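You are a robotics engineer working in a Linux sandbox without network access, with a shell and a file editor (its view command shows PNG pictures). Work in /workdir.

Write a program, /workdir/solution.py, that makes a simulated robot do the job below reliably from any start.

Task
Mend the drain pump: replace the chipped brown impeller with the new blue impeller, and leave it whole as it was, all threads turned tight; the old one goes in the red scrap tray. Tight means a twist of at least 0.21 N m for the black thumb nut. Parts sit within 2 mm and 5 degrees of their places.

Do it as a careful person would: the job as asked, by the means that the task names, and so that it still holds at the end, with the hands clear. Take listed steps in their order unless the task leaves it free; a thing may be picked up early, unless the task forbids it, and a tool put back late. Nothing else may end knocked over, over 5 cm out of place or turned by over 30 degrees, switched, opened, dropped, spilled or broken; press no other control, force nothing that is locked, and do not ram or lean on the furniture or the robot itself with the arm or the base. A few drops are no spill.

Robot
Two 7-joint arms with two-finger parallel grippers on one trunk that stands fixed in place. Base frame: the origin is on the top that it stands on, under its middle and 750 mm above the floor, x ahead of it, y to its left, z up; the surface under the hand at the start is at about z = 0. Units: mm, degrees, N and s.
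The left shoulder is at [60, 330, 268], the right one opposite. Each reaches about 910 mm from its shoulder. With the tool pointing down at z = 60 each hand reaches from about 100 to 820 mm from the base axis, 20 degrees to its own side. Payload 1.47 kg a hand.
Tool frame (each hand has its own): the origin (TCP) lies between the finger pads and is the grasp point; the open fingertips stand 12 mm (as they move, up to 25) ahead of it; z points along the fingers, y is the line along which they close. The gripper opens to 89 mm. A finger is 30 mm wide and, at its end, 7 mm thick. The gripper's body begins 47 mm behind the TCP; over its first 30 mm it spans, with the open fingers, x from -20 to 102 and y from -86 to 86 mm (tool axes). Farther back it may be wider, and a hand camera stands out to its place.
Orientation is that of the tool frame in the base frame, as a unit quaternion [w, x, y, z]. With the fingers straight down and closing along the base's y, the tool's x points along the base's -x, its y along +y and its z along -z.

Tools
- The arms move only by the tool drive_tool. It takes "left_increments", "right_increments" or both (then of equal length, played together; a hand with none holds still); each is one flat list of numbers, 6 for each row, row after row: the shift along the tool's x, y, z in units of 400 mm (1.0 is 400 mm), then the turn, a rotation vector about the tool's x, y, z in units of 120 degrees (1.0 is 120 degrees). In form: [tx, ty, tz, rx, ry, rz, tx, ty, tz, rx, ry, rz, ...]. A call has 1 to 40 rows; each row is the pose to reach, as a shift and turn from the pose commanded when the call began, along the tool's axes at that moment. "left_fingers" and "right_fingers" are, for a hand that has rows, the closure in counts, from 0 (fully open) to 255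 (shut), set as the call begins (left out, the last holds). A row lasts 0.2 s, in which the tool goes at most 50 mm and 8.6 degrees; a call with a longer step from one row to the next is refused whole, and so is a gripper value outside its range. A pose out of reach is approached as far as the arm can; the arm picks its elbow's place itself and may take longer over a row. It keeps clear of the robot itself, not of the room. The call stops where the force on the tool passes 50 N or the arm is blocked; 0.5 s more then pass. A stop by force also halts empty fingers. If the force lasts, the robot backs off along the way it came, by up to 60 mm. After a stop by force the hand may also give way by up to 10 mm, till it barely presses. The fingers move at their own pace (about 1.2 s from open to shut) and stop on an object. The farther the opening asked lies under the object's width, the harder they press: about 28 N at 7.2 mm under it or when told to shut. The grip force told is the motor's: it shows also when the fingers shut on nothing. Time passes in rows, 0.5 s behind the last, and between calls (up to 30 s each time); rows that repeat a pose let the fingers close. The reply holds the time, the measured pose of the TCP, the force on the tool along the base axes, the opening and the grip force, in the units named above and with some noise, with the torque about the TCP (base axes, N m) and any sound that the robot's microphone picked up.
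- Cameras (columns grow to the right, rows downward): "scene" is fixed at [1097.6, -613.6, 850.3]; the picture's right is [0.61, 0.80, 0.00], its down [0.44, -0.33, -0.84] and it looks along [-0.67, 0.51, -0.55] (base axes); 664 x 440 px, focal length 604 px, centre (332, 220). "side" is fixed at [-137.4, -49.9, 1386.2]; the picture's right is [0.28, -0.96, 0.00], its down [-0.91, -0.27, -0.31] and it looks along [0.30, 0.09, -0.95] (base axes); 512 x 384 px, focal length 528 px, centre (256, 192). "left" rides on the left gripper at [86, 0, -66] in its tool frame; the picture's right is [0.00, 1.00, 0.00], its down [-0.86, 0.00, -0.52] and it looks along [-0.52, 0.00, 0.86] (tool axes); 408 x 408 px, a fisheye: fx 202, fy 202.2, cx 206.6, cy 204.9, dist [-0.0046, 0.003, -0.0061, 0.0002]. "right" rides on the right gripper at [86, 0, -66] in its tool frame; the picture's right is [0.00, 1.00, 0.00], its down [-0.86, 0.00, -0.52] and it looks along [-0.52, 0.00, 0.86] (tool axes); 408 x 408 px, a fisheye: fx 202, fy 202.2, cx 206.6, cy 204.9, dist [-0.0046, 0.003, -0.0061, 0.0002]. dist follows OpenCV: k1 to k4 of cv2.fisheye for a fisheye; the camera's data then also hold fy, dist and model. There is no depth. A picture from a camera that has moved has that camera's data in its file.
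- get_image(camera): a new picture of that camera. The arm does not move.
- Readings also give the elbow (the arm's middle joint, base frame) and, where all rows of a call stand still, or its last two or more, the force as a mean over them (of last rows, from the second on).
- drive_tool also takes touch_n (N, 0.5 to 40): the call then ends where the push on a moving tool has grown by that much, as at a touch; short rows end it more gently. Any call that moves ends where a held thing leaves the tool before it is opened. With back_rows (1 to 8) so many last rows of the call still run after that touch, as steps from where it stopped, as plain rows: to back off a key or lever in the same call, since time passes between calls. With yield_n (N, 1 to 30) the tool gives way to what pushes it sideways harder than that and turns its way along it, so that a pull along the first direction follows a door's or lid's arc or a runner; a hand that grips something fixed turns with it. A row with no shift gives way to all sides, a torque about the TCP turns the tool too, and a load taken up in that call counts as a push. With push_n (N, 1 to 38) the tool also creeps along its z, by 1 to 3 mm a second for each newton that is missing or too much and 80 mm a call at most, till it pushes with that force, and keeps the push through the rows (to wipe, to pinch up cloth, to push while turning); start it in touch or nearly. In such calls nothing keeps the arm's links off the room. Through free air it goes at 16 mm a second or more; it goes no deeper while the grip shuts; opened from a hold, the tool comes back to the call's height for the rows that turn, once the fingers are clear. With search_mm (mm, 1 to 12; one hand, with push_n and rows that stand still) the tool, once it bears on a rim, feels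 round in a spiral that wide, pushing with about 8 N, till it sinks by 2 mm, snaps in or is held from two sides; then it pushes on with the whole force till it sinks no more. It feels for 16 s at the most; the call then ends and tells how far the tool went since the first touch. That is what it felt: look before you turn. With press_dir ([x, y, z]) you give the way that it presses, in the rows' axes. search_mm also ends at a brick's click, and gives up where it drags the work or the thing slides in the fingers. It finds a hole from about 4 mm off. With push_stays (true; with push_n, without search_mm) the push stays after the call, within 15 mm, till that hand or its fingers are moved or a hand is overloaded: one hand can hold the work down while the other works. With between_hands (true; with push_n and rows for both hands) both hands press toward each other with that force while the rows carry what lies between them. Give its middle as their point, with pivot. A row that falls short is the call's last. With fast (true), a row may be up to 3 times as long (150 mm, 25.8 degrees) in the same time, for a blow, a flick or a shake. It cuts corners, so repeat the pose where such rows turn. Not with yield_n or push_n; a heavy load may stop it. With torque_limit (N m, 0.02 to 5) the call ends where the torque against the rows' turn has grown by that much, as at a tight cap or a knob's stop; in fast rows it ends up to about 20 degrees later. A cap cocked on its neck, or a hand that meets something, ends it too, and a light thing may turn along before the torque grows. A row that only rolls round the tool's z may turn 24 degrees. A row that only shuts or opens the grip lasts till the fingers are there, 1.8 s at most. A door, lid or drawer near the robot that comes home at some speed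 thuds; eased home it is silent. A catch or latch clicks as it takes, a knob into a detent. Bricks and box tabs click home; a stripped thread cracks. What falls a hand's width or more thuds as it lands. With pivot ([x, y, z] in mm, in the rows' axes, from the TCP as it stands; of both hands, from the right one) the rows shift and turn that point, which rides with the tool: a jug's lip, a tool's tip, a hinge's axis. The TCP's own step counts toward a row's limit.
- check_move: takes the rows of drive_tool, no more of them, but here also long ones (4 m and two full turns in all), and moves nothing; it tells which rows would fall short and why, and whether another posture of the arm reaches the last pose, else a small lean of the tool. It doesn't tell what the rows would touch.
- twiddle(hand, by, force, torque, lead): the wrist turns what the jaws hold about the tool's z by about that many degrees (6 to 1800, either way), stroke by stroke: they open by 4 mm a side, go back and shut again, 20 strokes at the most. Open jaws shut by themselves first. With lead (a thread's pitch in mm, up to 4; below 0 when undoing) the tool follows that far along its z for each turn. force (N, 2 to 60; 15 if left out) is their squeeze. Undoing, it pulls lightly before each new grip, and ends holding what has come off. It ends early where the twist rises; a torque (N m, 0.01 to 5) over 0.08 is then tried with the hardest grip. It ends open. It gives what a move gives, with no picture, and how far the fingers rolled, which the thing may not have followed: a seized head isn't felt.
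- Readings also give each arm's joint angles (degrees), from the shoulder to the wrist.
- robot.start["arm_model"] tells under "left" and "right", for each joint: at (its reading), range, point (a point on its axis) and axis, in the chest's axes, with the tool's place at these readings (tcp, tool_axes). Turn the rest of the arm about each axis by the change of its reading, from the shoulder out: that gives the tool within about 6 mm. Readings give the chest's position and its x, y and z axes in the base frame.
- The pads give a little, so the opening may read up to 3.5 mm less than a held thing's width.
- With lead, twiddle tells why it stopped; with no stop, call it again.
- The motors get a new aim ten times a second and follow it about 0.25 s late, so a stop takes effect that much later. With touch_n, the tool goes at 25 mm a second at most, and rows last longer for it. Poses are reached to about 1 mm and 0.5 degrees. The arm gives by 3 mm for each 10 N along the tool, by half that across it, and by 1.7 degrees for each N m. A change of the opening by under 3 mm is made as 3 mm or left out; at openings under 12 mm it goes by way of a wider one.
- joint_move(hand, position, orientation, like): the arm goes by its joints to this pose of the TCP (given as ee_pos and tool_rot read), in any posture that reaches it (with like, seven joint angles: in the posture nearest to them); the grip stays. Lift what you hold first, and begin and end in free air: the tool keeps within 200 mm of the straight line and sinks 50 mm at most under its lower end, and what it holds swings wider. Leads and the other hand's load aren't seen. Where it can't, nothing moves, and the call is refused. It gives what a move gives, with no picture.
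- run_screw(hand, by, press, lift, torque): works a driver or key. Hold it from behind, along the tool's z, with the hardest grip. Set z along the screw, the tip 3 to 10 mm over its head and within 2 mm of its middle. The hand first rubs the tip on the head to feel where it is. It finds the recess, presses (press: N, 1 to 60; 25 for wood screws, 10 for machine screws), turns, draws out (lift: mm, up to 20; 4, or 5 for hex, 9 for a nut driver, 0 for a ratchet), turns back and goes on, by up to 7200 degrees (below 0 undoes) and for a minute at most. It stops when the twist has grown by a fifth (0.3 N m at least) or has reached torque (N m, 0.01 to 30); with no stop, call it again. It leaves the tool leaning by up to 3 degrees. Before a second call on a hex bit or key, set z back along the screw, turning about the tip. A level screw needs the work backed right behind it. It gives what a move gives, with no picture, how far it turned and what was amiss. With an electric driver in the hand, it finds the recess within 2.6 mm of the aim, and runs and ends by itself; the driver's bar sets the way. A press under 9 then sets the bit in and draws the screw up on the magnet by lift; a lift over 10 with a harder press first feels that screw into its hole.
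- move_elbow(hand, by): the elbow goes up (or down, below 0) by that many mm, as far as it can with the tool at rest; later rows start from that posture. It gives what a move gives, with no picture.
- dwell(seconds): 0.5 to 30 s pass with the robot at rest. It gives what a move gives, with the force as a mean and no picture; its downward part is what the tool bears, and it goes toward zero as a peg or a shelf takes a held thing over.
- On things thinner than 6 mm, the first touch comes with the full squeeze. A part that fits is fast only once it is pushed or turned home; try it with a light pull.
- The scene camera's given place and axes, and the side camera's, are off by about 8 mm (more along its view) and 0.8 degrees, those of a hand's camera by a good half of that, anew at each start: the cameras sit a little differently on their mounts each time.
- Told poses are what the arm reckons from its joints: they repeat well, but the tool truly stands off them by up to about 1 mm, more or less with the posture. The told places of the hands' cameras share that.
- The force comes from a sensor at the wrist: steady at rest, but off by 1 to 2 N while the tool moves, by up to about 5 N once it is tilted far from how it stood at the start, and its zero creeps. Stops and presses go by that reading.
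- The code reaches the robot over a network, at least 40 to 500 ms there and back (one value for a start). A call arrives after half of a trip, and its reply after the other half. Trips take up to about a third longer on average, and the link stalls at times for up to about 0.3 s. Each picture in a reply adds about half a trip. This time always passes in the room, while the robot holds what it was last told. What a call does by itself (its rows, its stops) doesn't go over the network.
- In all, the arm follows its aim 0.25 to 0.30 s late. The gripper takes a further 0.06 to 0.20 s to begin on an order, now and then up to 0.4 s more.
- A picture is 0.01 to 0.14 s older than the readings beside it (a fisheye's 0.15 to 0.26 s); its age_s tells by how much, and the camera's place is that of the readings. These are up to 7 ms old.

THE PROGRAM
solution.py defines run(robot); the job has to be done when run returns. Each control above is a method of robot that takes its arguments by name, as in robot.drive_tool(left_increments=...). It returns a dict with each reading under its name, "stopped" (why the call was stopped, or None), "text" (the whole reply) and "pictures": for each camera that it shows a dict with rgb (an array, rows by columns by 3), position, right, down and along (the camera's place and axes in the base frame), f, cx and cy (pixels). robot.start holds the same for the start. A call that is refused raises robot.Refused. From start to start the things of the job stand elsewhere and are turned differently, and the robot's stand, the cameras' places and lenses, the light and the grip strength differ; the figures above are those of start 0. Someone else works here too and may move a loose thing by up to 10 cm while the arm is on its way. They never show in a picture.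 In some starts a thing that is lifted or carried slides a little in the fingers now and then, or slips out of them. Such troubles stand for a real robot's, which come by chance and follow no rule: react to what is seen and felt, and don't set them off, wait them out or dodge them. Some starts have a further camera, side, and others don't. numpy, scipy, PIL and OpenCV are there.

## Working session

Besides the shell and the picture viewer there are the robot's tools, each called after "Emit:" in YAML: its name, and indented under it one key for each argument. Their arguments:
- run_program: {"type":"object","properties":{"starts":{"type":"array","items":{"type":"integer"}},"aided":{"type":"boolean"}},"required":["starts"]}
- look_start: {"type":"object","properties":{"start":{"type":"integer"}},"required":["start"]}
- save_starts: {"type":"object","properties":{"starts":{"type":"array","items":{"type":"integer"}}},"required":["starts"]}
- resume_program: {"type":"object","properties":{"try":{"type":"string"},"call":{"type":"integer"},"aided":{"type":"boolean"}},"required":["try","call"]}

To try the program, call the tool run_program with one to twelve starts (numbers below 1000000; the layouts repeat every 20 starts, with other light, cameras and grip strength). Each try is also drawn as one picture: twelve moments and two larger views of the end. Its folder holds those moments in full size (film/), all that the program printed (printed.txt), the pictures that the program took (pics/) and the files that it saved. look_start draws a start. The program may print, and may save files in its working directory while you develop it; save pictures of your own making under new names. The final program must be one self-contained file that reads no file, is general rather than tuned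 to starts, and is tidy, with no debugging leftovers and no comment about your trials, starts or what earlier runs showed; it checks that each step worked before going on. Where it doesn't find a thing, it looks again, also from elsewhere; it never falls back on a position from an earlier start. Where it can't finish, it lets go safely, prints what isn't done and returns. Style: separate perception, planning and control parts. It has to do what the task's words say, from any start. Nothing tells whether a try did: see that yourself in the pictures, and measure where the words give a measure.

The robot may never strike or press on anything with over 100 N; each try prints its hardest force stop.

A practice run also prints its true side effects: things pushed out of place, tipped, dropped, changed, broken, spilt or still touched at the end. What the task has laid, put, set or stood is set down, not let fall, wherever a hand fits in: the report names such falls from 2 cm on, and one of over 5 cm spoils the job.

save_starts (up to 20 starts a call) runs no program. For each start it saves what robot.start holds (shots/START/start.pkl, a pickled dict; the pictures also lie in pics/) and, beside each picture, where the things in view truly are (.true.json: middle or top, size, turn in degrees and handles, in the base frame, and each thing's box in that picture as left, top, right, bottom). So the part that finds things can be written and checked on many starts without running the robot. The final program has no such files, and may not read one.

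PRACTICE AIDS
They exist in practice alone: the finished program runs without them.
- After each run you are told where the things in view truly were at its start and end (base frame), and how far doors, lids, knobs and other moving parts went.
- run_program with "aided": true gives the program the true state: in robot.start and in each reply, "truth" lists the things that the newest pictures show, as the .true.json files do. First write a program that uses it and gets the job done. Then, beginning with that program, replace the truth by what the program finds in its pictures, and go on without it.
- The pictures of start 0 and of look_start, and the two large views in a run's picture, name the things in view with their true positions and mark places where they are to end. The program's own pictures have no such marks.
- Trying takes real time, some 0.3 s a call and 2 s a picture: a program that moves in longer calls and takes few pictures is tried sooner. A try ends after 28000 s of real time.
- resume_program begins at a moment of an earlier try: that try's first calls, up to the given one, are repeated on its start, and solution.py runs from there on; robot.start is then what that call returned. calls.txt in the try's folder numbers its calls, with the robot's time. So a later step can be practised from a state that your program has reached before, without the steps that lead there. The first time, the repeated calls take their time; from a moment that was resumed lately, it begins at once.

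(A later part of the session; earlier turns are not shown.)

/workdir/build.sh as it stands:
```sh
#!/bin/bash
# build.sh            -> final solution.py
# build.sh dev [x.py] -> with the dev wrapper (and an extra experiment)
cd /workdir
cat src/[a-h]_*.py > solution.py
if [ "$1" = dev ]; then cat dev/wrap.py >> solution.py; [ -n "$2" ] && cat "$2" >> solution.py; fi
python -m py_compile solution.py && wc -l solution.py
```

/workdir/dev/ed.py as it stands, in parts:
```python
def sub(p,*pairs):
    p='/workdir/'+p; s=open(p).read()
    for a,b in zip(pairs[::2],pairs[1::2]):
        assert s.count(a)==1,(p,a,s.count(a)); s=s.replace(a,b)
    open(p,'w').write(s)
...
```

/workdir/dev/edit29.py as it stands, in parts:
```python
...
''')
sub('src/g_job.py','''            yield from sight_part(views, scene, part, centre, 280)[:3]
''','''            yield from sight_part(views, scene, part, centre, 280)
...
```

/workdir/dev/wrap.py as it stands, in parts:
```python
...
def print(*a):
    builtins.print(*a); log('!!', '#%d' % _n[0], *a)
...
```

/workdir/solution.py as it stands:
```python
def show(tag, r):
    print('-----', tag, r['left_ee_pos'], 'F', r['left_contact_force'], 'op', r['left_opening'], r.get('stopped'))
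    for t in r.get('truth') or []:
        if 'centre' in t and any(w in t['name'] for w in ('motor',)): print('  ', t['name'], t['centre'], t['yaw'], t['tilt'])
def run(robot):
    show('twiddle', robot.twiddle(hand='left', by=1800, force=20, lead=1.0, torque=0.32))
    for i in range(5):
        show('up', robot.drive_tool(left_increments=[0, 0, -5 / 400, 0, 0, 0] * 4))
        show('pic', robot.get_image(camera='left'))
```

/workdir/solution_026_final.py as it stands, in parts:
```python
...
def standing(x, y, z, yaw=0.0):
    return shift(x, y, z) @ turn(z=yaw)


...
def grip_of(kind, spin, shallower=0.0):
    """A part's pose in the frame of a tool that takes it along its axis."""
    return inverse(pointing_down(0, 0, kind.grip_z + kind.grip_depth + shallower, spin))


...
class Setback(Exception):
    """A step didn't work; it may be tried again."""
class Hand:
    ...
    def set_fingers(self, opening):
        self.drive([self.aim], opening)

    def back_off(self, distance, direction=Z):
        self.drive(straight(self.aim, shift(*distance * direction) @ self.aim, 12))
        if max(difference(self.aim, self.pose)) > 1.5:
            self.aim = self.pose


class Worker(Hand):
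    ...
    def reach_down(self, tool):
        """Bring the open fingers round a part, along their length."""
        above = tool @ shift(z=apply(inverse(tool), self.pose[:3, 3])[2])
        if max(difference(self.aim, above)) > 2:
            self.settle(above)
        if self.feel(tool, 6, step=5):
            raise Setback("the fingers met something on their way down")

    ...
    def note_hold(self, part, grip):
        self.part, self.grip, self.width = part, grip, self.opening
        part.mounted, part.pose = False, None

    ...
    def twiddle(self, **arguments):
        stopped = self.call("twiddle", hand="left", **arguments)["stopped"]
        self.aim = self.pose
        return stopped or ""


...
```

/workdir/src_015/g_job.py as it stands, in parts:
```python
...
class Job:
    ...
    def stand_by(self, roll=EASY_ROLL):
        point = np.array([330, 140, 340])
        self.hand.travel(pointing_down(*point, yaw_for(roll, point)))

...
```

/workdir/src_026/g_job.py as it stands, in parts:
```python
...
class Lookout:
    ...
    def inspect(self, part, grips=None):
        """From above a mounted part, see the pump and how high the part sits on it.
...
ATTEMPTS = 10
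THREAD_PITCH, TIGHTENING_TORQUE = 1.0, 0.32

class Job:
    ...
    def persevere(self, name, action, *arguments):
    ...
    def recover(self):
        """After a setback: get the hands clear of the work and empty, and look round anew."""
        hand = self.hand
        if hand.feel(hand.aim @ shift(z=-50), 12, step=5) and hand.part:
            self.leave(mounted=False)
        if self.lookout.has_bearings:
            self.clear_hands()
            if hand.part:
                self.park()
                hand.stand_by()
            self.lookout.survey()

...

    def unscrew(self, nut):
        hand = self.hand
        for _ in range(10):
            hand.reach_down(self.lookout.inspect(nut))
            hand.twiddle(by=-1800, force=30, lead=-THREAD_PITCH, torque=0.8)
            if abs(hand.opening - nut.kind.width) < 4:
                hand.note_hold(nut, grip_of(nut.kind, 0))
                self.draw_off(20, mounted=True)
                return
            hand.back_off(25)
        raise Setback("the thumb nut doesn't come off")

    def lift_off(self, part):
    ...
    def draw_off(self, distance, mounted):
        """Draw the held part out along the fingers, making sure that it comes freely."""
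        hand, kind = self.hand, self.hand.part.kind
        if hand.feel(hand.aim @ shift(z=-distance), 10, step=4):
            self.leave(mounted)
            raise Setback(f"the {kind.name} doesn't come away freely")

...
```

```bash
cd /workdir/dev; cat ed.py; cat > edit30.py <<'E'
from ed import *
sub('src/g_job.py',
'''    def unscrew(self, nut):
        hand = self.hand
        for _ in range(10):
            hand.reach_down(self.lookout.inspect(nut))
            hand.twiddle(by=-1800, force=30, lead=-THREAD_PITCH, torque=0.8)
            if abs(hand.opening - nut.kind.width) < 4:
                hand.note_hold(nut, grip_of(nut.kind, 0))
                self.draw_off(20, mounted=True)
                return
            hand.back_off(25)
        raise Setback("the thumb nut doesn't come off")
''',
'''    def turn_nut(self, nut, **arguments):
        """Turn a nut for a spell; gives why that ended. It stays held only if it has come off."""
        hand = self.hand
        hand.reach_down(self.lookout.inspect(nut))
        stopped = hand.twiddle(**arguments)
        if "come off" in stopped and abs(hand.opening - nut.kind.width) < 4:
            hand.note_hold(nut, grip_of(nut.kind, 0))
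            self.draw_off(20, mounted=True)
            return stopped
        hand.set_fingers(nut.kind.width + SPARE_OPENING)
        hand.back_off(25)
        if "no room" in stopped:
            hand.stand_by()
        return stopped

    def unscrew(self, nut):
        for _ in range(10):
            self.turn_nut(nut, by=-1800, force=30, lead=-THREAD_PITCH, torque=0.8)
            if not nut.mounted:
                return
        raise Setback("the thumb nut doesn't come off")
''',
'''        hand = self.hand
        for _ in range(10):
            hand.reach_down(self.lookout.inspect(nut))
            stopped = hand.twiddle(by=1800, force=20, lead=THREAD_PITCH, torque=TIGHTENING_TORQUE)
            hand.back_off(25)
            if "torque asked for" in stopped:
                return
''',
'''        for _ in range(10):
            stopped = self.turn_nut(nut, by=1800, force=20, lead=THREAD_PITCH, torque=NUT_TORQUE)
            if "torque asked for" in stopped:
                return
''',
'THREAD_PITCH, TIGHTENING_TORQUE = 1.0, 0.32', 'THREAD_PITCH, NUT_TORQUE = 1.0, 0.32')
E
python3 edit30.py; cd ..; python3 dev/names.py; diff src_026/g_job.py src/g_job.py
echo; echo "twiddle ends with the fingers shut, all logged runs:"; grep -h " twidd " runs/0[12]*/log.txt | awk '{for(i=1;i<=NF;i++) if($i=="op") o=$(i+1); s=$0; sub(/.*strokes: [0-9]+/,"",s); k=(o<32?"shut":"open") ($0~/by=-/?" undo":" do") s; gsub(/[0-9.]+/,"N",k); c[k]++} END{for(k in c) print c[k],k}' | sort -rn
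```

```text
def sub(p,*pairs):
    p='/workdir/'+p; s=open(p).read()
    for a,b in zip(pairs[::2],pairs[1::2]):
        assert s.count(a)==1,(p,a,s.count(a)); s=s.replace(a,b)
    open(p,'w').write(s)
def cut(p,a,b,new):
    p='/workdir/'+p; s=open(p).read(); assert s.count(a)==1,(a,s.count(a)); i=s.index(a); j=s.index(b,i+1) if b else len(s)
    open(p,'w').write(s[:i]+new+s[j:])
undefined {}
unused ['i', 'run']
unknown attrs []
long [2, 4]
165c165
< THREAD_PITCH, TIGHTENING_TORQUE = 1.0, 0.32
---
> THREAD_PITCH, NUT_TORQUE = 1.0, 0.32
276c276,277
<     def unscrew(self, nut):
---
>     def turn_nut(self, nut, **arguments):
>         """Turn a nut for a spell; gives why that ended. It stays held only if it has come off."""
277a279,291
>         hand.reach_down(self.lookout.inspect(nut))
>         stopped = hand.twiddle(**arguments)
>         if "come off" in stopped and abs(hand.opening - nut.kind.width) < 4:
>             hand.note_hold(nut, grip_of(nut.kind, 0))
>             self.draw_off(20, mounted=True)
>             return stopped
>         hand.set_fingers(nut.kind.width + SPARE_OPENING)
>         hand.back_off(25)
>         if "no room" in stopped:
>             hand.stand_by()
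>         return stopped
> 
>     def unscrew(self, nut):
279,283c293,294
<             hand.reach_down(self.lookout.inspect(nut))
<             hand.twiddle(by=-1800, force=30, lead=-THREAD_PITCH, torque=0.8)
<             if abs(hand.opening - nut.kind.width) < 4:
<                 hand.note_hold(nut, grip_of(nut.kind, 0))
<                 self.draw_off(20, mounted=True)
---
>             self.turn_nut(nut, by=-1800, force=30, lead=-THREAD_PITCH, torque=0.8)
>             if not nut.mounted:
285d295
<             hand.back_off(25)
433d442
<         hand = self.hand
435,437c444
<             hand.reach_down(self.lookout.inspect(nut))
<             stopped = hand.twiddle(by=1800, force=20, lead=THREAD_PITCH, torque=TIGHTENING_TORQUE)
<             hand.back_off(25)
---
>             stopped = self.turn_nut(nut, by=1800, force=20, lead=THREAD_PITCH, torque=NUT_TORQUE)

twiddle ends with the fingers shut, all logged runs:
430 open undo
278 open do | stopped: the twist at the wrist rose to the torque asked for
233 open do
207 shut undo | stopped: it has come off its thread and is still held
```

```bash
cd /workdir; cp src_026/g_job.py src/g_job.py; cd dev; cat > edit30.py <<'E'
from ed import *
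sub('src/g_job.py',
'''            hand.twiddle(by=-1800, force=30, lead=-THREAD_PITCH, torque=0.8)
            if abs(hand.opening - nut.kind.width) < 4:
                hand.note_hold(nut, grip_of(nut.kind, 0))
                self.draw_off(20, mounted=True)
                return
            hand.back_off(25)
        raise Setback("the thumb nut doesn't come off")
''',
'''            stopped = hand.twiddle(by=-1800, force=30, lead=-THREAD_PITCH, torque=0.8)
            if "come off" in stopped and abs(hand.opening - nut.kind.width) < 4:
                hand.note_hold(nut, grip_of(nut.kind, 0))
                self.draw_off(20, mounted=True)
                return
            self.release_nut(stopped)
        raise Setback("the thumb nut doesn't come off")

    def release_nut(self, stopped):
        """Draw back from a nut. Turning it may have left the fingers shut or the arm cramped."""
        self.hand.set_fingers(THUMB_NUT.width + SPARE_OPENING)
        self.hand.back_off(25)
        if "no room" in stopped:
            self.hand.stand_by()
''',
'''            hand.back_off(25)
            if "torque asked for" in stopped:
''',
'''            self.release_nut(stopped)
            if "torque asked for" in stopped:
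''')
E
python3 edit30.py; cd ..; ./build.sh; python3 dev/names.py
cat > dev/x_noroom.py <<'E'
def main(job):
    sc, hand = job.scene, job.hand
    sc.pump, sc.board, sc.tray = standing(349.2, -166.1, 0, -55.6), standing(307, 47, 0, -91), standing(257, 232, 0, -90)
    sc.open_table[(GRID[:, 0] < 470).reshape(GRID_SHAPE)] = True
    sc.old.mounted, sc.old.pose, sc.new.mounted = False, standing(257, 235, 4), True
    hand.mount[:] = 4.03, -4.05, -3.53, -0.1, 0.33, 0.1
    job.holder.at_rest = job.lookout.has_bearings = True
    sc.nuts[1].lift = 6
    job.release_nut(hand.twiddle(by=1800, force=20, lead=1.0, torque=0.32))
    print(job.persevere('second', job.install, sc.nuts[1]), job.persevere('first', job.install, sc.nuts[0]), job.persevere('clear', job.withdraw))
E
./build.sh dev dev/x_noroom.py
```

```text
2244 solution.py
undefined {}
unused []
unknown attrs []
long []
2322 solution.py
```

Emit:
resume_program:
  try: "027_start177"
  call: 306
  aided: true

```text
start 177: the program ran to its end; ended at 1212 s after 46 calls; force stops 0; side effects: none; picture: runs/030_start177/film.png
truly, at the start (base frame, mm): pump motor middle [349.0, -165.0, 59.0], turned -56.0 degrees; new blue impeller middle [208.0, 70.0, 16.0], turned 162.0 degrees; pump cover middle [336.0, -170.0, 98.0], turned -56.0 degrees; black thumb nut middle [316.0, -117.0, 114.0], turned -56.0 degrees; black thumb nut middle [378.0, -208.0, 114.0], turned -56.0 degrees; chipped brown impeller middle [349.0, -165.0, 82.0], turned -56.0 degrees; scrap top [257.0, 232.0, 4.0], turned -90.0 degrees; drain pump leaflet middle [560.0, 50.0, 133.0], turned -90.0 degrees; pump parts board middle [307.0, 47.0, 4.0], turned -91.0 degrees; red scrap tray middle [257.0, 232.0,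 15.0], turned -90.0 degrees; perfume spray bottle middle [629.0, -307.0, 29.0], turned 173.0 degrees
truly, at the end (base frame, mm): pump motor middle [349.0, -165.0, 59.0], turned -56.0 degrees; pump cover middle [336.0, -170.0, 98.0], turned -56.0 degrees; black thumb nut middle [316.0, -117.0, 114.0], turned 52.0 degrees; black thumb nut middle [378.0, -208.0, 114.0], turned -158.0 degrees; chipped brown impeller middle [257.0, 235.0, 14.0], turned -145.0 degrees; scrap top [257.0, 232.0, 4.0], turned -90.0 degrees; pump parts board middle [307.0, 47.0, 4.0], turned -91.0 degrees; red scrap tray middle [257.0, 232.0, 15.0], turned -90.0 degrees; drain pump leaflet middle [560.0, 50.0, 133.0], turned -90.0 degrees; bagged beige trousers middle [352.0, -573.0, 29.0], turned -103.0 degrees; open laundry bag middle [365.0, -577.0, 21.0]; folded sarong middle [353.0, -574.0, 9.0], turned -103.0 degrees
truly, parts that move: perfume bottle trigger turns from 0 (shut) to 16 (open) degrees: -0 at the start, -0 to -0 on the way, -0 at the end
True True True
```

```bash
cd /workdir; grep -v " check " runs/030_start177/log.txt | cut -c1-250; ./build.sh; grep -c "dev wrapper" solution.py
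```

```text
#1 t1018 w87 twidd L0 by=1800.0 force=20.0 lead=1.0 torque=0.32 -> [316.4 -116.3 139.1] y-101.7 t179.6 F [-0.6, -0.8, -0.5] Tz 0.03 op 28.1 J -4 101 -176  fingers rolled: 278.0 | strokes: 7 | stopped: the arm has no room for the strokes
#2 t1020 w89 drive L1 left_fingers=132.0 -> [316.4 -116.3 139.1] y-101.7 t179.6 F [-0.7, -0.7, -1.0] Tz 0.0 op 42.9 J -4 101 -176  
#3 t1021 w90 drive L3  -> [316.5 -116.0 164.1] y-101.7 t179.6 F [-0.6, -0.8, -0.5] Tz 0.01 op 42.9 J 0 110 -175  
#4 t1025 w96 drive L20  -> [330.3 139.8 340.2] y5.0 t179.7 F [-0.7, -0.6, -0.8] Tz 0.01 op 42.9 J -39 137 -79  
#5 t1029 w100 joint L0 position=[330.0, 140.0, 340.0] like=[35.0, -29.0, 0.0, 125.0, 0.0, 83.0, -140.0] -> [330.1 139.9 340.3] y4.8 t179.7 F [-0.5, -0.8, -0.7] Tz 0.01 op 42.9 J 35 0 -139  
== second #5 w100
#8 t1034 w107 drive L20 left_fingers=132.0 -> [319.4 -62.5 178.8] y133.5 t179.5 F [-0.4, -0.8, -0.6] Tz 0.01 op 42.9 J 31 25 11  
#9 t1036 w109 drive L8 left_fingers=132.0 -> [316.9 -119.0 179.4] y169.6 t179.7 F [-0.8, -0.9, -0.9] Tz 0.01 op 42.9 J 37 24 53  
#10 pic0 motor 349,-165,59 -56 0; blue 349,-165,82 124 0; cover 336,-170,98 -56 0; nut 316,-117,120 169 0; nut 378,-208,114 -158 0; brown 257,235,14 -145 0
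  * follow_pump [349.3 -165.8 0.0] y-56.1 t0.0ag 0.74 0.1s
  * find_on_pegs thumb nut 5.9ag 0.72 0.1s
#11 t1039 w113 drive L8 touch_n=6.0 -> [317.3 -118.8 140.3] y169.1 t179.7 F [-0.7, -0.8, -0.6] Tz 0.02 op 42.9 J 38 23 54  
#12 t1105 w266 twidd L0 by=1800.0 force=20.0 lead=1.0 torque=0.32 -> [316.4 -117.5 138.5] y-71.2 t179.3 F [-0.3, -0.3, -1.2] Tz 0.01 op 42.2 J 8 57 -173  fingers rolled: 1140.0 | strokes: 7
#13 t1106 w268 drive L1 left_fingers=132.0 -> [316.4 -117.5 138.6] y-71.2 t179.3 F [-0.5, -0.3, -1.2] Tz 0.01 op 42.2 J 8 57 -173  
#14 t1107 w269 drive L3  -> [316.9 -117.6 163.5] y-71.2 t179.4 F [-0.4, -0.9, -0.5] Tz 0.01 op 42.2 J 6 59 -174  
#25 t1112 w285 drive L20 left_fingers=132.0 -> [317.8 -117.0 169.1] y68.1 t179.9 F [-0.3, -1.0, -0.8] Tz 0.0 op 42.2 J 24 38 -43  
#26 t1114 w287 drive L7 left_fingers=132.0 -> [317.5 -117.9 177.9] y93.7 t179.8 F [-0.3, -0.8, -1.0] Tz 0.02 op 42.2 J 27 35 -19  
#27 pic1 motor 349,-165,59 -56 0; blue 349,-165,82 124 0; cover 336,-170,98 -56 0; nut 316,-117,117 110 0; nut 378,-208,114 -158 0; brown 257,235,14 -145 0
  * follow_pump [349.0 -165.7 0.0] y-55.9 t0.0ag 0.69 0.1s
  * find_on_pegs thumb nut 1.9ag 0.68 0.1s
#28 t1117 w291 drive L9 touch_n=6.0 -> [316.8 -117.8 135.7] y94.1 t179.8 F [-0.2, -0.5, -1.0] Tz 0.01 op 42.2 J 28 33 -17  
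#29 t1178 w475 twidd L0 by=1800.0 force=20.0 lead=1.0 torque=0.32 -> [315.9 -116.5 133.3] y80.9 t179.8 F [0.0, -1.0, -0.8] Tz 0.01 op 40.3 J 29 33 -30  fingers rolled: 768.0 | strokes: 7 | stopped: the twist at the wrist rose to the torque asked for
#30 t1179 w476 drive L1 left_fingers=132.0 -> [315.9 -116.4 133.2] y80.9 t179.8 F [-0.3, -0.9, -0.8] Tz 0.0 op 43.7 J 29 33 -30  
#31 t1180 w477 drive L3  -> [315.7 -116.4 158.8] y81.0 t179.7 F [-0.4, -0.7, -1.1] Tz 0.0 op 43.7 J 28 34 -31  
#33 t1184 w482 drive L17 left_fingers=132.0 -> [316.4 -117.2 174.1] y168.7 t179.8 F [-0.3, -0.9, -0.6] Tz 0.0 op 43.7 J 37 24 53  
#34 pic2 motor 349,-165,59 -56 0; blue 348,-165,82 124 0; cover 336,-170,98 -56 0; nut 316,-117,114 52 0; nut 378,-208,114 -157 0; brown 257,235,14 -145 0
  * follow_pump [349.0 -166.0 0.0] y-55.9 t0.0ag 0.75 0.1s
  * find_on_pegs thumb nut 1.0ag 0.76 0.1s
== first #34 w483
#36 t1187 w486 drive L8 left_fingers=132.0 -> [378.4 -209.3 171.5] y153.9 t179.9 F [-0.4, -0.8, -1.0] Tz 0.01 op 43.7 J 42 23 41  
#37 pic3 motor 349,-165,59 -56 0; cover 336,-170,98 -56 0; nut 316,-117,114 52 0; nut 378,-208,114 -157 0; brown 257,235,14 -145 0
  * follow_pump [349.0 -165.7 0.0] y-55.3 t0.0ag 0.65 0.1s
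  * find_on_pegs thumb nut 0.9ag 0.67 0.1s
#38 t1190 w490 drive L8 touch_n=6.0 -> [378.7 -208.3 135.2] y154.9 t179.9 F [-0.6, -0.7, -0.6] Tz 0.01 op 43.7 J 42 22 42  
#39 t1203 w527 twidd L0 by=1800.0 force=20.0 lead=1.0 torque=0.32 -> [378.5 -208.7 135.2] y135.0 t179.9 F [0.5, -0.6, -0.9] Tz 0.01 op 42.2 J 40 25 24  fingers rolled: 17.0 | strokes: 2 | stopped: the twist at the wrist rose to the torque asked for
#40 t1204 w528 drive L1 left_fingers=132.0 -> [378.5 -208.7 135.2] y135.0 t179.9 F [0.5, -0.5, -0.6] Tz 0.01 op 42.2 J 40 25 24  
#41 t1205 w530 drive L3  -> [378.4 -208.5 160.4] y135.0 t179.9 F [-0.1, -0.6, -0.5] Tz 0.0 op 42.2 J 40 26 23  
#43 t1207 w533 drive L8 left_fingers=132.0 -> [378.5 -208.2 172.6] y154.8 t179.8 F [0.2, -0.4, -0.9] Tz 0.0 op 42.2 J 42 22 42  
#44 pic4 motor 349,-165,59 -56 0; cover 336,-170,98 -56 0; nut 316,-117,114 52 0; nut 378,-208,114 -158 0; brown 257,235,14 -145 0
  * follow_pump [349.2 -165.9 0.0] y-55.3 t0.0ag 0.65 0.1s
  * find_on_pegs thumb nut 0.8ag 0.68 0.1s
== clear #44 w534
#45 t1211 w539 drive L17  -> [329.3 139.7 340.7] y-173.1 t179.8 F [-0.2, -0.7, -0.7] Tz 0.0 op 42.2 J 22 9 37  
#46 t1212 w540 joint L0 position=[330.0, 140.0, 340.0] like=[35.0, -29.0, 0.0, 125.0, 0.0, 83.0, 42.0] -> [329.5 139.9 339.7] y-173.1 t179.8 F [-0.4, -0.7, -0.7] Tz 0.01 op 42.2 J 33 1 41  
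!! #46 True True True
2244 solution.py
0
```

```bash
cd /workdir; cp solution.py solution_031_final.py; cp -r src src_031; tail -5 solution.py
```

```text
        raise Setback("the thumb nut doesn't come tight")


def run(robot):
    Job(robot).run()
```

Emit:
run_program:
  starts: [182,183,184,185,186,187,188,189,190,191,192,197]
  aided: false

```text
start 182: the program ran to its end; ended at 1209 s after 356 calls; force stops 0; side effects: none; picture: runs/031_start182/film.png
truly, at the start (base frame, mm): pump motor middle [288.0, -138.0, 59.0], turned -45.0 degrees; new blue impeller middle [334.0, 47.0, 18.0], turned -136.0 degrees; pump cover middle [276.0, -146.0, 98.0], turned -45.0 degrees; black thumb nut middle [247.0, -97.0, 114.0], turned -45.0 degrees; black thumb nut middle [325.0, -175.0, 114.0], turned -45.0 degrees; chipped brown impeller middle [288.0, -138.0, 82.0], turned -45.0 degrees; scrap top [256.0, 318.0, 4.0], turned -88.0 degrees; drain pump leaflet middle [546.0, 103.0, 133.0], turned -87.0 degrees; perfume spray bottle middle [629.0, -257.0, 29.0], turned 173.0 degrees; pump parts board middle [302.0, 93.0, 4.0], turned -100.0 degrees; perfume bottle trigger middle [662.0, -188.0, 29.0], turned to -0.0 degrees (shut 0.0, open 16.0); bagged beige trousers middle [352.0, -523.0, 29.0], turned -103.0 degrees; open laundry bag middle [365.0, -527.0, 21.0]; folded sarong middle [353.0, -524.0, 9.0], turned -103.0 degrees; paper slip middle [624.0, -420.0, 1.0], its own corners [[616.0, -379.0, 0.0], [588.0, -443.0, 0.0], [632.0, -462.0, 0.0], [660.0, -398.0, 0.0]], 100% lying open; red scrap tray middle [256.0, 318.0, 15.0], turned -88.0 degrees
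truly, at the end (base frame, mm): pump motor middle [288.0, -138.0, 59.0], turned -45.0 degrees; new blue impeller middle [288.0, -138.0, 82.0], turned 135.0 degrees; pump cover middle [276.0, -145.0, 98.0], turned -46.0 degrees; black thumb nut middle [247.0, -96.0, 114.0], turned -81.0 degrees; black thumb nut middle [324.0, -175.0, 114.0], turned -154.0 degrees; chipped brown impeller middle [275.0, 319.0, 14.0], turned -180.0 degrees; scrap top [256.0, 318.0, 4.0], turned -88.0 degrees; drain pump leaflet middle [546.0, 103.0, 133.0], turned -87.0 degrees; pump parts board middle [302.0, 93.0, 4.0], turned -100.0 degrees; red scrap tray middle [256.0, 318.0, 15.0], turned -88.0 degrees; bagged beige trousers middle [352.0, -523.0, 29.0], turned -103.0 degrees; open laundry bag middle [365.0, -527.0, 21.0]; folded sarong middle [353.0, -524.0, 9.0], turned -103.0 degrees
truly, parts that move: perfume bottle trigger turns from 0 (shut) to 16 (open) degrees: -0 at the start, -0 to -0 on the way, -0 at the end
The pump is mended.

start 183: the program ran to its end; ended at 1193 s after 349 calls; force stops 0; side effects: none; picture: runs/031_start183/film.png
truly, at the start (base frame, mm): pump motor middle [328.0, -230.0, 59.0], turned -144.0 degrees; new blue impeller middle [250.0, 26.0, 18.0], turned 130.0 degrees; pump cover middle [323.0, -217.0, 98.0], turned -144.0 degrees; black thumb nut middle [375.0, -196.0, 114.0], turned -144.0 degrees; black thumb nut middle [286.0, -260.0, 114.0], turned -144.0 degrees; scrap top [262.0, 258.0, 4.0], turned -78.0 degrees; drain pump leaflet middle [564.0, 76.0, 133.0], turned -90.0 degrees; bagged beige trousers middle [352.0, -573.0, 29.0], turned -103.0 degrees; open laundry bag middle [365.0, -577.0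, 21.0]; folded sarong middle [353.0, -574.0, 9.0], turned -103.0 degrees; paper slip middle [624.0, -470.0, 1.0], its own corners [[616.0, -429.0, 0.0], [588.0, -493.0, 0.0], [632.0, -512.0, 0.0], [660.0, -448.0, 0.0]], 100% lying open; pump parts board middle [246.0, 22.0, 4.0], turned -82.0 degrees; perfume spray bottle middle [629.0, -307.0, 29.0], turned 173.0 degrees; red scrap tray middle [262.0, 258.0, 15.0], turned -78.0 degrees
truly, at the end (base frame, mm): pump motor middle [328.0, -230.0, 59.0], turned -144.0 degrees; new blue impeller middle [328.0, -230.0, 82.0], turned 126.0 degrees; pump cover middle [323.0, -217.0, 98.0], turned -144.0 degrees; black thumb nut middle [375.0, -196.0, 114.0], turned -178.0 degrees; black thumb nut middle [286.0, -260.0, 114.0], turned 179.0 degrees; chipped brown impeller middle [262.0, 258.0, 14.0], turned 45.0 degrees; scrap top [262.0, 258.0, 4.0], turned -78.0 degrees; drain pump leaflet middle [564.0, 76.0, 133.0], turned -90.0 degrees; red scrap tray middle [262.0, 258.0, 15.0], turned -78.0 degrees; pump parts board middle [246.0, 22.0, 4.0], turned -82.0 degrees; bagged beige trousers middle [352.0, -573.0, 29.0], turned -103.0 degrees; open laundry bag middle [365.0, -577.0, 21.0]; folded sarong middle [353.0, -574.0, 9.0], turned -103.0 degrees
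truly, parts that move: perfume bottle trigger turns from 0 (shut) to 16 (open) degrees: -0 at the start, -0 to -0 on the way, -0 at the end
The pump is mended.

start 184: the program ran to its end; ended at 1174 s after 344 calls; force stops 0; side effects: none; picture: runs/031_start184/film.png
truly, at the start (base frame, mm): pump motor middle [225.0, -263.0, 59.0], turned -98.0 degrees; new blue impeller middle [189.0, -5.0, 18.0], turned 91.0 degrees; pump cover middle [212.0, -258.0, 98.0], turned -98.0 degrees; black thumb nut middle [232.0, -206.0, 114.0], turned -98.0 degrees; black thumb nut middle [218.0, -315.0, 114.0], turned -98.0 degrees; chipped brown impeller middle [225.0, -263.0, 82.0], turned -98.0 degrees; scrap top [261.0, 214.0, 4.0], turned -85.0 degrees; bagged beige trousers middle [352.0, -573.0, 29.0], turned -103.0 degrees; open laundry bag middle [365.0, -577.0, 21.0]; drain pump leaflet middle [552.0, 69.0, 133.0], turned -94.0 degrees; folded sarong middle [353.0, -574.0, 9.0], turned -103.0 degrees; pump parts board middle [279.0, 26.0, 4.0], turned -98.0 degrees; paper slip middle [624.0, -470.0, 1.0], its own corners [[616.0, -429.0, 0.0], [588.0, -493.0, 0.0], [632.0, -512.0, 0.0], [660.0, -448.0, 0.0]], 100% lying open; perfume bottle trigger middle [662.0, -238.0, 29.0], turned to -0.0 degrees (shut 0.0, open 16.0); red scrap tray middle [261.0, 214.0, 15.0], turned -85.0 degrees
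truly, at the end (base frame, mm): pump motor middle [225.0, -263.0, 59.0], turned -97.0 degrees; new blue impeller middle [225.0, -263.0, 82.0], turned 173.0 degrees; pump cover middle [212.0, -258.0, 98.0], turned -97.0 degrees; black thumb nut middle [232.0, -205.0, 114.0], turned -122.0 degrees; black thumb nut middle [218.0, -314.0, 114.0], turned -66.0 degrees; chipped brown impeller middle [261.0, 213.0, 14.0], turned -135.0 degrees; scrap top [261.0, 214.0, 4.0], turned -85.0 degrees; drain pump leaflet middle [552.0, 69.0, 133.0], turned -94.0 degrees; red scrap tray middle [261.0, 214.0, 15.0], turned -85.0 degrees; pump parts board middle [279.0, 26.0, 4.0], turned -98.0 degrees; bagged beige trousers middle [352.0, -573.0, 29.0], turned -103.0 degrees; open laundry bag middle [365.0, -577.0, 21.0]; folded sarong middle [353.0, -574.0, 9.0], turned -103.0 degrees
truly, parts that move: perfume bottle trigger turns from 0 (shut) to 16 (open) degrees: -0 at the start, -0 to -0 on the way, -0 at the end
The pump is mended.

start 185: the program ran to its end; ended at 1197 s after 364 calls; force stops 0; side effects: none; picture: runs/031_start185/film.png
truly, at the start (base frame, mm): pump motor middle [246.0, -156.0, 59.0], turned -26.0 degrees; new blue impeller middle [292.0, 130.0, 18.0], turned -112.0 degrees; pump cover middle [238.0, -167.0, 98.0], turned -26.0 degrees; black thumb nut middle [194.0, -131.0, 114.0], turned -26.0 degrees; black thumb nut middle [293.0, -179.0, 114.0], turned -26.0 degrees; chipped brown impeller middle [246.0, -156.0, 82.0], turned -26.0 degrees; scrap top [317.0, 304.0, 4.0], turned -107.0 degrees; pump parts board middle [348.0, 104.0, 4.0], turned -85.0 degrees; bagged beige trousers middle [402.0, -523.0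, 29.0], turned -103.0 degrees; open laundry bag middle [415.0, -527.0, 21.0]; drain pump leaflet middle [597.0, 123.0, 133.0], turned -94.0 degrees; folded sarong middle [403.0, -524.0, 9.0], turned -103.0 degrees; perfume spray bottle middle [679.0, -257.0, 29.0], turned 173.0 degrees
truly, at the end (base frame, mm): pump motor middle [247.0, -156.0, 59.0], turned -26.0 degrees; new blue impeller middle [247.0, -156.0, 82.0], turned 154.0 degrees; pump cover middle [239.0, -166.0, 98.0], turned -26.0 degrees; black thumb nut middle [195.0, -130.0, 114.0], turned -80.0 degrees; black thumb nut middle [294.0, -178.0, 114.0], turned -35.0 degrees; chipped brown impeller middle [318.0, 304.0, 14.0], turned -165.0 degrees; scrap top [317.0, 304.0, 4.0], turned -107.0 degrees; pump parts board middle [348.0, 104.0, 4.0], turned -85.0 degrees; drain pump leaflet middle [597.0, 123.0, 133.0], turned -94.0 degrees; red scrap tray middle [317.0, 304.0, 15.0], turned -107.0 degrees; bagged beige trousers middle [402.0, -523.0, 29.0], turned -103.0 degrees; open laundry bag middle [415.0, -527.0, 21.0]; folded sarong middle [403.0, -524.0, 9.0], turned -103.0 degrees
truly, parts that move: perfume bottle trigger turns from 0 (shut) to 16 (open) degrees: -0 at the start, -0 to -0 on the way, -0 at the end
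The pump is mended.

start 186: the program ran to its end; ended at 1278 s after 367 calls; force stops 0; side effects: none; picture: runs/031_start186/film.png
truly, at the start (base frame, mm): pump motor middle [223.0, -248.0, 59.0], turned -73.0 degrees; new blue impeller middle [325.0, -33.0, 18.0], turned 151.0 degrees; pump cover middle [209.0, -249.0, 98.0], turned -73.0 degrees; black thumb nut middle [206.0, -193.0, 114.0], turned -73.0 degrees; black thumb nut middle [238.0, -298.0, 114.0], turned -73.0 degrees; scrap top [264.0, 251.0, 4.0], turned -91.0 degrees; drain pump leaflet middle [541.0, 107.0, 133.0], turned -93.0 degrees; pump parts board middle [301.0, 29.0, 4.0], turned -100.0 degrees; bagged beige trousers middle [352.0, -573.0, 29.0], turned -103.0 degrees; open laundry bag middle [365.0, -577.0, 21.0]; folded sarong middle [353.0, -574.0, 9.0], turned -103.0 degrees; paper slip middle [624.0, -470.0, 1.0], its own corners [[616.0, -429.0, 0.0], [588.0, -493.0, 0.0], [632.0, -512.0, 0.0], [660.0, -448.0, 0.0]], 100% lying open; perfume spray bottle middle [629.0, -307.0, 29.0], turned 173.0 degrees; perfume bottle trigger middle [662.0, -238.0, 29.0], turned to -0.0 degrees (shut 0.0, open 16.0); red scrap tray middle [264.0, 251.0, 15.0], turned -91.0 degrees; folded sweater middle [811.0, -583.0, 129.0], turned -97.0 degrees
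truly, at the end (base frame, mm): pump motor middle [223.0, -248.0, 59.0], turned -73.0 degrees; pump cover middle [209.0, -249.0, 98.0], turned -73.0 degrees; black thumb nut middle [206.0, -193.0, 114.0], turned 165.0 degrees; black thumb nut middle [238.0, -298.0, 114.0], turned -169.0 degrees; chipped brown impeller middle [264.0, 250.0, 14.0], turned -134.0 degrees; scrap top [264.0, 251.0, 4.0], turned -91.0 degrees; drain pump leaflet middle [541.0, 107.0, 133.0], turned -93.0 degrees; pump parts board middle [301.0, 29.0, 4.0], turned -100.0 degrees; red scrap tray middle [264.0, 251.0, 15.0], turned -91.0 degrees; bagged beige trousers middle [352.0, -573.0, 29.0], turned -103.0 degrees; open laundry bag middle [365.0, -577.0, 21.0]; folded sarong middle [353.0, -574.0, 9.0], turned -103.0 degrees
truly, parts that move: perfume bottle trigger turns from 0 (shut) to 16 (open) degrees: -0 at the start, -0 to -0 on the way, -0 at the end
The pump is mended.

start 187: the program ran to its end; ended at 1219 s after 335 calls; force stops 0; side effects: none; picture: runs/031_start187/film.png
truly, at the start (base frame, mm): pump motor middle [179.0, -165.0, 59.0], turned -89.0 degrees; new blue impeller middle [200.0, 4.0, 18.0], turned 159.0 degrees; pump cover middle [166.0, -163.0, 98.0], turned -89.0 degrees; black thumb nut middle [178.0, -107.0, 114.0], turned -89.0 degrees; black thumb nut middle [180.0, -217.0, 114.0], turned -89.0 degrees; chipped brown impeller middle [179.0, -165.0, 82.0], turned -89.0 degrees; scrap top [208.0, 242.0, 4.0], turned -95.0 degrees; drain pump leaflet middle [490.0, 93.0, 133.0], turned -88.0 degrees; perfume spray bottle middle [579.0, -307.0, 29.0], turned 173.0 degrees; bagged beige trousers middle [302.0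, -573.0, 29.0], turned -103.0 degrees; open laundry bag middle [315.0, -577.0, 21.0]; paper slip middle [574.0, -470.0, 1.0], its own corners [[566.0, -429.0, 0.0], [538.0, -493.0, 0.0], [582.0, -512.0, 0.0], [610.0, -448.0, 0.0]], 100% lying open; pump parts board middle [212.0, 53.0, 4.0], turned -87.0 degrees; folded sarong middle [303.0, -574.0, 9.0], turned -103.0 degrees; perfume bottle trigger middle [612.0, -238.0, 29.0], turned to -0.0 degrees (shut 0.0, open 16.0); folded sweater middle [761.0, -583.0, 129.0], turned -97.0 degrees
truly, at the end (base frame, mm): pump motor middle [179.0, -165.0, 59.0], turned -89.0 degrees; new blue impeller middle [179.0, -166.0, 82.0], turned 91.0 degrees; pump cover middle [166.0, -163.0, 98.0], turned -89.0 degrees; black thumb nut middle [178.0, -107.0, 114.0], turned -174.0 degrees; black thumb nut middle [180.0, -217.0, 114.0], turned 166.0 degrees; chipped brown impeller middle [228.0, 241.0, 14.0], turned -175.0 degrees; scrap top [208.0, 242.0, 4.0], turned -95.0 degrees; drain pump leaflet middle [490.0, 93.0, 133.0], turned -88.0 degrees; bagged beige trousers middle [302.0, -573.0, 29.0], turned -103.0 degrees; pump parts board middle [212.0, 53.0, 4.0], turned -87.0 degrees; red scrap tray middle [208.0, 242.0, 15.0], turned -95.0 degrees; open laundry bag middle [315.0, -577.0, 21.0]; folded sarong middle [303.0, -574.0, 9.0], turned -103.0 degrees
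truly, parts that move: perfume bottle trigger turns from 0 (shut) to 16 (open) degrees: -0 at the start, -0 to -0 on the way, -0 at the end
The pump is mended.

start 188: the program ran to its end; ended at 1373 s after 366 calls; force stops 0; side effects: none; picture: runs/031_start188/film.png
truly, at the start (base frame, mm): pump motor middle [162.0, -151.0, 59.0], turned -141.0 degrees; new blue impeller middle [213.0, 33.0, 18.0], turned 53.0 degrees; pump cover middle [155.0, -139.0, 98.0], turned -141.0 degrees; black thumb nut middle [207.0, -115.0, 114.0], turned -141.0 degrees; black thumb nut middle [121.0, -184.0, 114.0], turned -141.0 degrees; chipped brown impeller middle [162.0, -151.0, 82.0], turned -141.0 degrees; scrap top [217.0, 294.0, 4.0], turned -87.0 degrees; drain pump leaflet middle [504.0, 97.0, 133.0], turned -88.0 degrees; bagged beige trousers middle [302.0, -523.0, 29.0], turned -103.0 degrees; perfume spray bottle middle [579.0, -257.0, 29.0], turned 173.0 degrees; open laundry bag middle [315.0, -527.0, 21.0]; pump parts board middle [235.0, 107.0, 4.0], turned -87.0 degrees; folded sarong middle [303.0, -524.0, 9.0], turned -103.0 degrees; perfume bottle trigger middle [612.0, -188.0, 29.0], turned to -0.0 degrees (shut 0.0, open 16.0); paper slip middle [574.0, -420.0, 1.0], its own corners [[566.0, -379.0, 0.0], [538.0, -443.0, 0.0], [582.0, -462.0, 0.0], [610.0, -398.0, 0.0]], 100% lying open
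truly, at the end (base frame, mm): pump motor middle [161.0, -150.0, 59.0], turned -141.0 degrees; new blue impeller middle [161.0, -151.0, 82.0], turned 129.0 degrees; pump cover middle [156.0, -138.0, 98.0], turned -141.0 degrees; black thumb nut middle [206.0, -114.0, 114.0], turned 162.0 degrees; black thumb nut middle [121.0, -183.0, 114.0], turned -101.0 degrees; chipped brown impeller middle [237.0, 294.0, 14.0], turned 0.0 degrees; scrap top [217.0, 294.0, 4.0], turned -87.0 degrees; drain pump leaflet middle [504.0, 97.0, 133.0], turned -88.0 degrees; pump parts board middle [235.0, 107.0, 4.0], turned -87.0 degrees; red scrap tray middle [217.0, 294.0, 15.0], turned -87.0 degrees; bagged beige trousers middle [302.0, -523.0, 29.0], turned -103.0 degrees; open laundry bag middle [315.0, -527.0, 21.0]; folded sarong middle [303.0, -524.0, 9.0], turned -103.0 degrees
truly, parts that move: perfume bottle trigger turns from 0 (shut) to 16 (open) degrees: -0 at the start, -0 to -0 on the way, -0 at the end
The pump is mended.

start 189: the program ran to its end; ended at 1186 s after 342 calls; force stops 0; side effects: none; picture: runs/031_start189/film.png
truly, at the start (base frame, mm): pump motor middle [337.0, -180.0, 59.0], turned -121.0 degrees; new blue impeller middle [293.0, 85.0, 18.0], turned -156.0 degrees; pump cover middle [327.0, -171.0, 98.0], turned -121.0 degrees; black thumb nut middle [366.0, -130.0, 114.0], turned -121.0 degrees; black thumb nut middle [310.0, -225.0, 114.0], turned -121.0 degrees; chipped brown impeller middle [337.0, -180.0, 82.0], turned -121.0 degrees; scrap top [298.0, 274.0, 4.0], turned -79.0 degrees; pump parts board middle [335.0, 83.0, 4.0], turned -87.0 degrees; drain pump leaflet middle [609.0, 92.0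, 133.0], turned -88.0 degrees; red scrap tray middle [298.0, 274.0, 15.0], turned -79.0 degrees; bagged beige trousers middle [402.0, -523.0, 29.0], turned -103.0 degrees; open laundry bag middle [415.0, -527.0, 21.0]; folded sarong middle [403.0, -524.0, 9.0], turned -103.0 degrees
truly, at the end (base frame, mm): pump motor middle [337.0, -180.0, 59.0], turned -121.0 degrees; new blue impeller middle [337.0, -180.0, 82.0], turned -121.0 degrees; pump cover middle [327.0, -171.0, 98.0], turned -121.0 degrees; black thumb nut middle [367.0, -130.0, 114.0], turned -144.0 degrees; black thumb nut middle [310.0, -224.0, 114.0], turned 154.0 degrees; chipped brown impeller middle [297.0, 273.0, 14.0], turned -135.0 degrees; scrap top [298.0, 274.0, 4.0], turned -79.0 degrees; pump parts board middle [335.0, 83.0, 4.0], turned -87.0 degrees; red scrap tray middle [298.0, 274.0, 15.0], turned -79.0 degrees; drain pump leaflet middle [609.0, 92.0, 133.0], turned -88.0 degrees; bagged beige trousers middle [402.0, -523.0, 29.0], turned -103.0 degrees; open laundry bag middle [415.0, -527.0, 21.0]; folded sarong middle [403.0, -524.0, 9.0], turned -103.0 degrees
truly, parts that move: perfume bottle trigger turns from 0 (shut) to 16 (open) degrees: -0 at the start, -0 to -0 on the way, -0 at the end
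The pump is mended.

start 190: the program ran to its end; ended at 1242 s after 340 calls; force stops 0; side effects: none; picture: runs/031_start190/film.png
truly, at the start (base frame, mm): pump motor middle [334.0, -239.0, 59.0], turned -103.0 degrees; new blue impeller middle [258.0, 16.0, 18.0], turned -13.0 degrees; pump cover middle [322.0, -233.0, 98.0], turned -103.0 degrees; black thumb nut middle [347.0, -182.0, 114.0], turned -103.0 degrees; black thumb nut middle [323.0, -290.0, 114.0], turned -103.0 degrees; scrap top [249.0, 243.0, 4.0], turned -96.0 degrees; drain pump leaflet middle [544.0, 58.0, 133.0], turned -84.0 degrees; pump parts board middle [261.0, 49.0, 4.0], turned -86.0 degrees; bagged beige trousers middle [352.0, -573.0, 29.0], turned -103.0 degrees; open laundry bag middle [365.0, -577.0, 21.0]; perfume bottle trigger middle [662.0, -238.0, 29.0], turned to -0.0 degrees (shut 0.0, open 16.0); folded sarong middle [353.0, -574.0, 9.0], turned -103.0 degrees; paper slip middle [624.0, -470.0, 1.0], its own corners [[616.0, -429.0, 0.0], [588.0, -493.0, 0.0], [632.0, -512.0, 0.0], [660.0, -448.0, 0.0]], 100% lying open; perfume spray bottle middle [629.0, -307.0, 29.0], turned 173.0 degrees; red scrap tray middle [249.0, 243.0, 15.0], turned -96.0 degrees; folded sweater middle [811.0, -583.0, 129.0], turned -97.0 degrees
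truly, at the end (base frame, mm): pump motor middle [334.0, -238.0, 59.0], turned -103.0 degrees; new blue impeller middle [334.0, -239.0, 82.0], turned 77.0 degrees; pump cover middle [322.0, -232.0, 98.0], turned -104.0 degrees; black thumb nut middle [347.0, -182.0, 114.0], turned -126.0 degrees; black thumb nut middle [322.0, -289.0, 114.0], turned -47.0 degrees; chipped brown impeller middle [250.0, 242.0, 14.0], turned -150.0 degrees; scrap top [249.0, 243.0, 4.0], turned -96.0 degrees; drain pump leaflet middle [544.0, 58.0, 133.0], turned -84.0 degrees; pump parts board middle [261.0, 49.0, 4.0], turned -86.0 degrees; red scrap tray middle [249.0, 243.0, 15.0], turned -96.0 degrees; bagged beige trousers middle [352.0, -573.0, 29.0], turned -103.0 degrees; open laundry bag middle [365.0, -577.0, 21.0]; folded sarong middle [353.0, -574.0, 9.0], turned -103.0 degrees
truly, parts that move: perfume bottle trigger turns from 0 (shut) to 16 (open) degrees: -0 at the start, -0 to -0 on the way, -0 at the end
The pump is mended.

start 191: the program ran to its end; ended at 1311 s after 342 calls; force stops 0; side effects: none; picture: runs/031_start191/film.png
truly, at the start (base frame, mm): pump motor middle [276.0, -202.0, 59.0], turned -110.0 degrees; new blue impeller middle [247.0, 9.0, 18.0], turned 132.0 degrees; pump cover middle [265.0, -195.0, 98.0], turned -110.0 degrees; black thumb nut middle [296.0, -148.0, 114.0], turned -110.0 degrees; black thumb nut middle [259.0, -251.0, 114.0], turned -110.0 degrees; chipped brown impeller middle [276.0, -202.0, 82.0], turned -110.0 degrees; scrap top [302.0, 269.0, 4.0], turned -90.0 degrees; drain pump leaflet middle [590.0, 98.0, 133.0], turned -89.0 degrees; bagged beige trousers middle [402.0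, -523.0, 29.0], turned -103.0 degrees; open laundry bag middle [415.0, -527.0, 21.0]; folded sarong middle [403.0, -524.0, 9.0], turned -103.0 degrees; pump parts board middle [342.0, 87.0, 4.0], turned -91.0 degrees
truly, at the end (base frame, mm): pump motor middle [276.0, -202.0, 59.0], turned -110.0 degrees; new blue impeller middle [276.0, -203.0, 82.0], turned 160.0 degrees; pump cover middle [264.0, -196.0, 98.0], turned -109.0 degrees; black thumb nut middle [296.0, -148.0, 114.0], turned -72.0 degrees; black thumb nut middle [259.0, -251.0, 114.0], turned -45.0 degrees; chipped brown impeller middle [302.0, 270.0, 14.0], turned -135.0 degrees; scrap top [302.0, 269.0, 4.0], turned -90.0 degrees; pump parts board middle [342.0, 87.0, 4.0], turned -91.0 degrees; red scrap tray middle [302.0, 269.0, 15.0], turned -90.0 degrees; drain pump leaflet middle [590.0, 98.0, 133.0], turned -89.0 degrees; bagged beige trousers middle [402.0, -523.0, 29.0], turned -103.0 degrees; open laundry bag middle [415.0, -527.0, 21.0]; folded sarong middle [403.0, -524.0, 9.0], turned -103.0 degrees
truly, parts that move: perfume bottle trigger turns from 0 (shut) to 16 (open) degrees: -0 at the start, -0 to -0 on the way, -0 at the end
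The pump is mended.

start 192: the program ran to its end; ended at 1177 s after 353 calls; force stops 0; side effects: none; picture: runs/031_start192/film.png
truly, at the start (base frame, mm): pump motor middle [283.0, -192.0, 59.0], turned -76.0 degrees; new blue impeller middle [203.0, -29.0, 18.0], turned -66.0 degrees; pump cover middle [269.0, -193.0, 98.0], turned -76.0 degrees; black thumb nut middle [269.0, -136.0, 114.0], turned -75.0 degrees; black thumb nut middle [296.0, -243.0, 114.0], turned -75.0 degrees; scrap top [245.0, 230.0, 4.0], turned -98.0 degrees; drain pump leaflet middle [543.0, 64.0, 133.0], turned -93.0 degrees; perfume spray bottle middle [629.0, -307.0, 29.0], turned 173.0 degrees; bagged beige trousers middle [352.0, -573.0, 29.0], turned -103.0 degrees; open laundry bag middle [365.0, -577.0, 21.0]; paper slip middle [624.0, -470.0, 1.0], its own corners [[616.0, -428.0, 0.0], [588.0, -493.0, 0.0], [632.0, -512.0, 0.0], [660.0, -448.0, 0.0]], 100% lying open; folded sarong middle [353.0, -574.0, 9.0], turned -103.0 degrees; perfume bottle trigger middle [662.0, -238.0, 29.0], turned to -0.0 degrees (shut 0.0, open 16.0); pump parts board middle [293.0, 30.0, 4.0], turned -101.0 degrees; folded sweater middle [811.0, -582.0, 129.0], turned -97.0 degrees; folded shirt middle [820.0, -558.0, 101.0], turned -92.0 degrees
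truly, at the end (base frame, mm): pump motor middle [283.0, -192.0, 59.0], turned -75.0 degrees; new blue impeller middle [283.0, -193.0, 82.0], turned -165.0 degrees; pump cover middle [269.0, -193.0, 98.0], turned -75.0 degrees; black thumb nut middle [268.0, -136.0, 114.0], turned -82.0 degrees; black thumb nut middle [296.0, -243.0, 114.0], turned -147.0 degrees; chipped brown impeller middle [245.0, 229.0, 14.0], turned -135.0 degrees; scrap top [245.0, 230.0, 4.0], turned -98.0 degrees; drain pump leaflet middle [543.0, 64.0, 133.0], turned -93.0 degrees; red scrap tray middle [245.0, 230.0, 15.0], turned -98.0 degrees; pump parts board middle [293.0, 30.0, 4.0], turned -101.0 degrees; bagged beige trousers middle [352.0, -573.0, 29.0], turned -103.0 degrees; open laundry bag middle [365.0, -577.0, 21.0]; folded sarong middle [353.0, -574.0, 9.0], turned -103.0 degrees
truly, parts that move: perfume bottle trigger turns from 0 (shut) to 16 (open) degrees: -0 at the start, -0 to -0 on the way, -0 at the end
The pump is mended.

start 197: the program ran to its end; ended at 1269 s after 347 calls; force stops 0; side effects: none; picture: runs/031_start197/film.png
truly, at the start (base frame, mm): pump motor middle [349.0, -165.0, 59.0], turned -56.0 degrees; new blue impeller middle [208.0, 70.0, 16.0], turned 162.0 degrees; pump cover middle [336.0, -170.0, 98.0], turned -56.0 degrees; black thumb nut middle [316.0, -117.0, 114.0], turned -56.0 degrees; black thumb nut middle [378.0, -208.0, 114.0], turned -56.0 degrees; chipped brown impeller middle [349.0, -165.0, 82.0], turned -56.0 degrees; scrap top [257.0, 232.0, 4.0], turned -90.0 degrees; drain pump leaflet middle [560.0, 50.0, 133.0], turned -90.0 degrees; pump parts board middle [307.0, 47.0,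 4.0], turned -91.0 degrees; perfume spray bottle middle [629.0, -307.0, 29.0], turned 173.0 degrees; perfume bottle trigger middle [662.0, -238.0, 29.0], turned to -0.0 degrees (shut 0.0, open 16.0); bagged beige trousers middle [352.0, -573.0, 29.0], turned -103.0 degrees; open laundry bag middle [365.0, -577.0, 21.0]; red scrap tray middle [257.0, 232.0, 15.0], turned -90.0 degrees; folded sarong middle [353.0, -574.0, 9.0], turned -103.0 degrees; paper slip middle [624.0, -470.0, 1.0], its own corners [[616.0, -429.0, 0.0], [588.0, -493.0, 0.0], [632.0, -512.0, 0.0], [660.0, -448.0, 0.0]], 100% lying open
truly, at the end (base frame, mm): pump motor middle [348.0, -165.0, 59.0], turned -56.0 degrees; new blue impeller middle [348.0, -165.0, 82.0], turned 124.0 degrees; pump cover middle [335.0, -170.0, 98.0], turned -56.0 degrees; black thumb nut middle [316.0, -117.0, 114.0], turned 21.0 degrees; black thumb nut middle [377.0, -208.0, 114.0], turned -154.0 degrees; chipped brown impeller middle [257.0, 235.0, 14.0], turned -161.0 degrees; scrap top [257.0, 232.0, 4.0], turned -90.0 degrees; pump parts board middle [307.0, 47.0, 4.0], turned -91.0 degrees; drain pump leaflet middle [560.0, 50.0, 133.0], turned -90.0 degrees; red scrap tray middle [257.0, 232.0, 15.0], turned -90.0 degrees; bagged beige trousers middle [352.0, -573.0, 29.0], turned -103.0 degrees; open laundry bag middle [365.0, -577.0, 21.0]; folded sarong middle [353.0, -574.0, 9.0], turned -103.0 degrees
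truly, parts that move: perfume bottle trigger turns from 0 (shut) to 16 (open) degrees: -0 at the start, -0 to -0 on the way, -0 at the end
The pump is mended.
```

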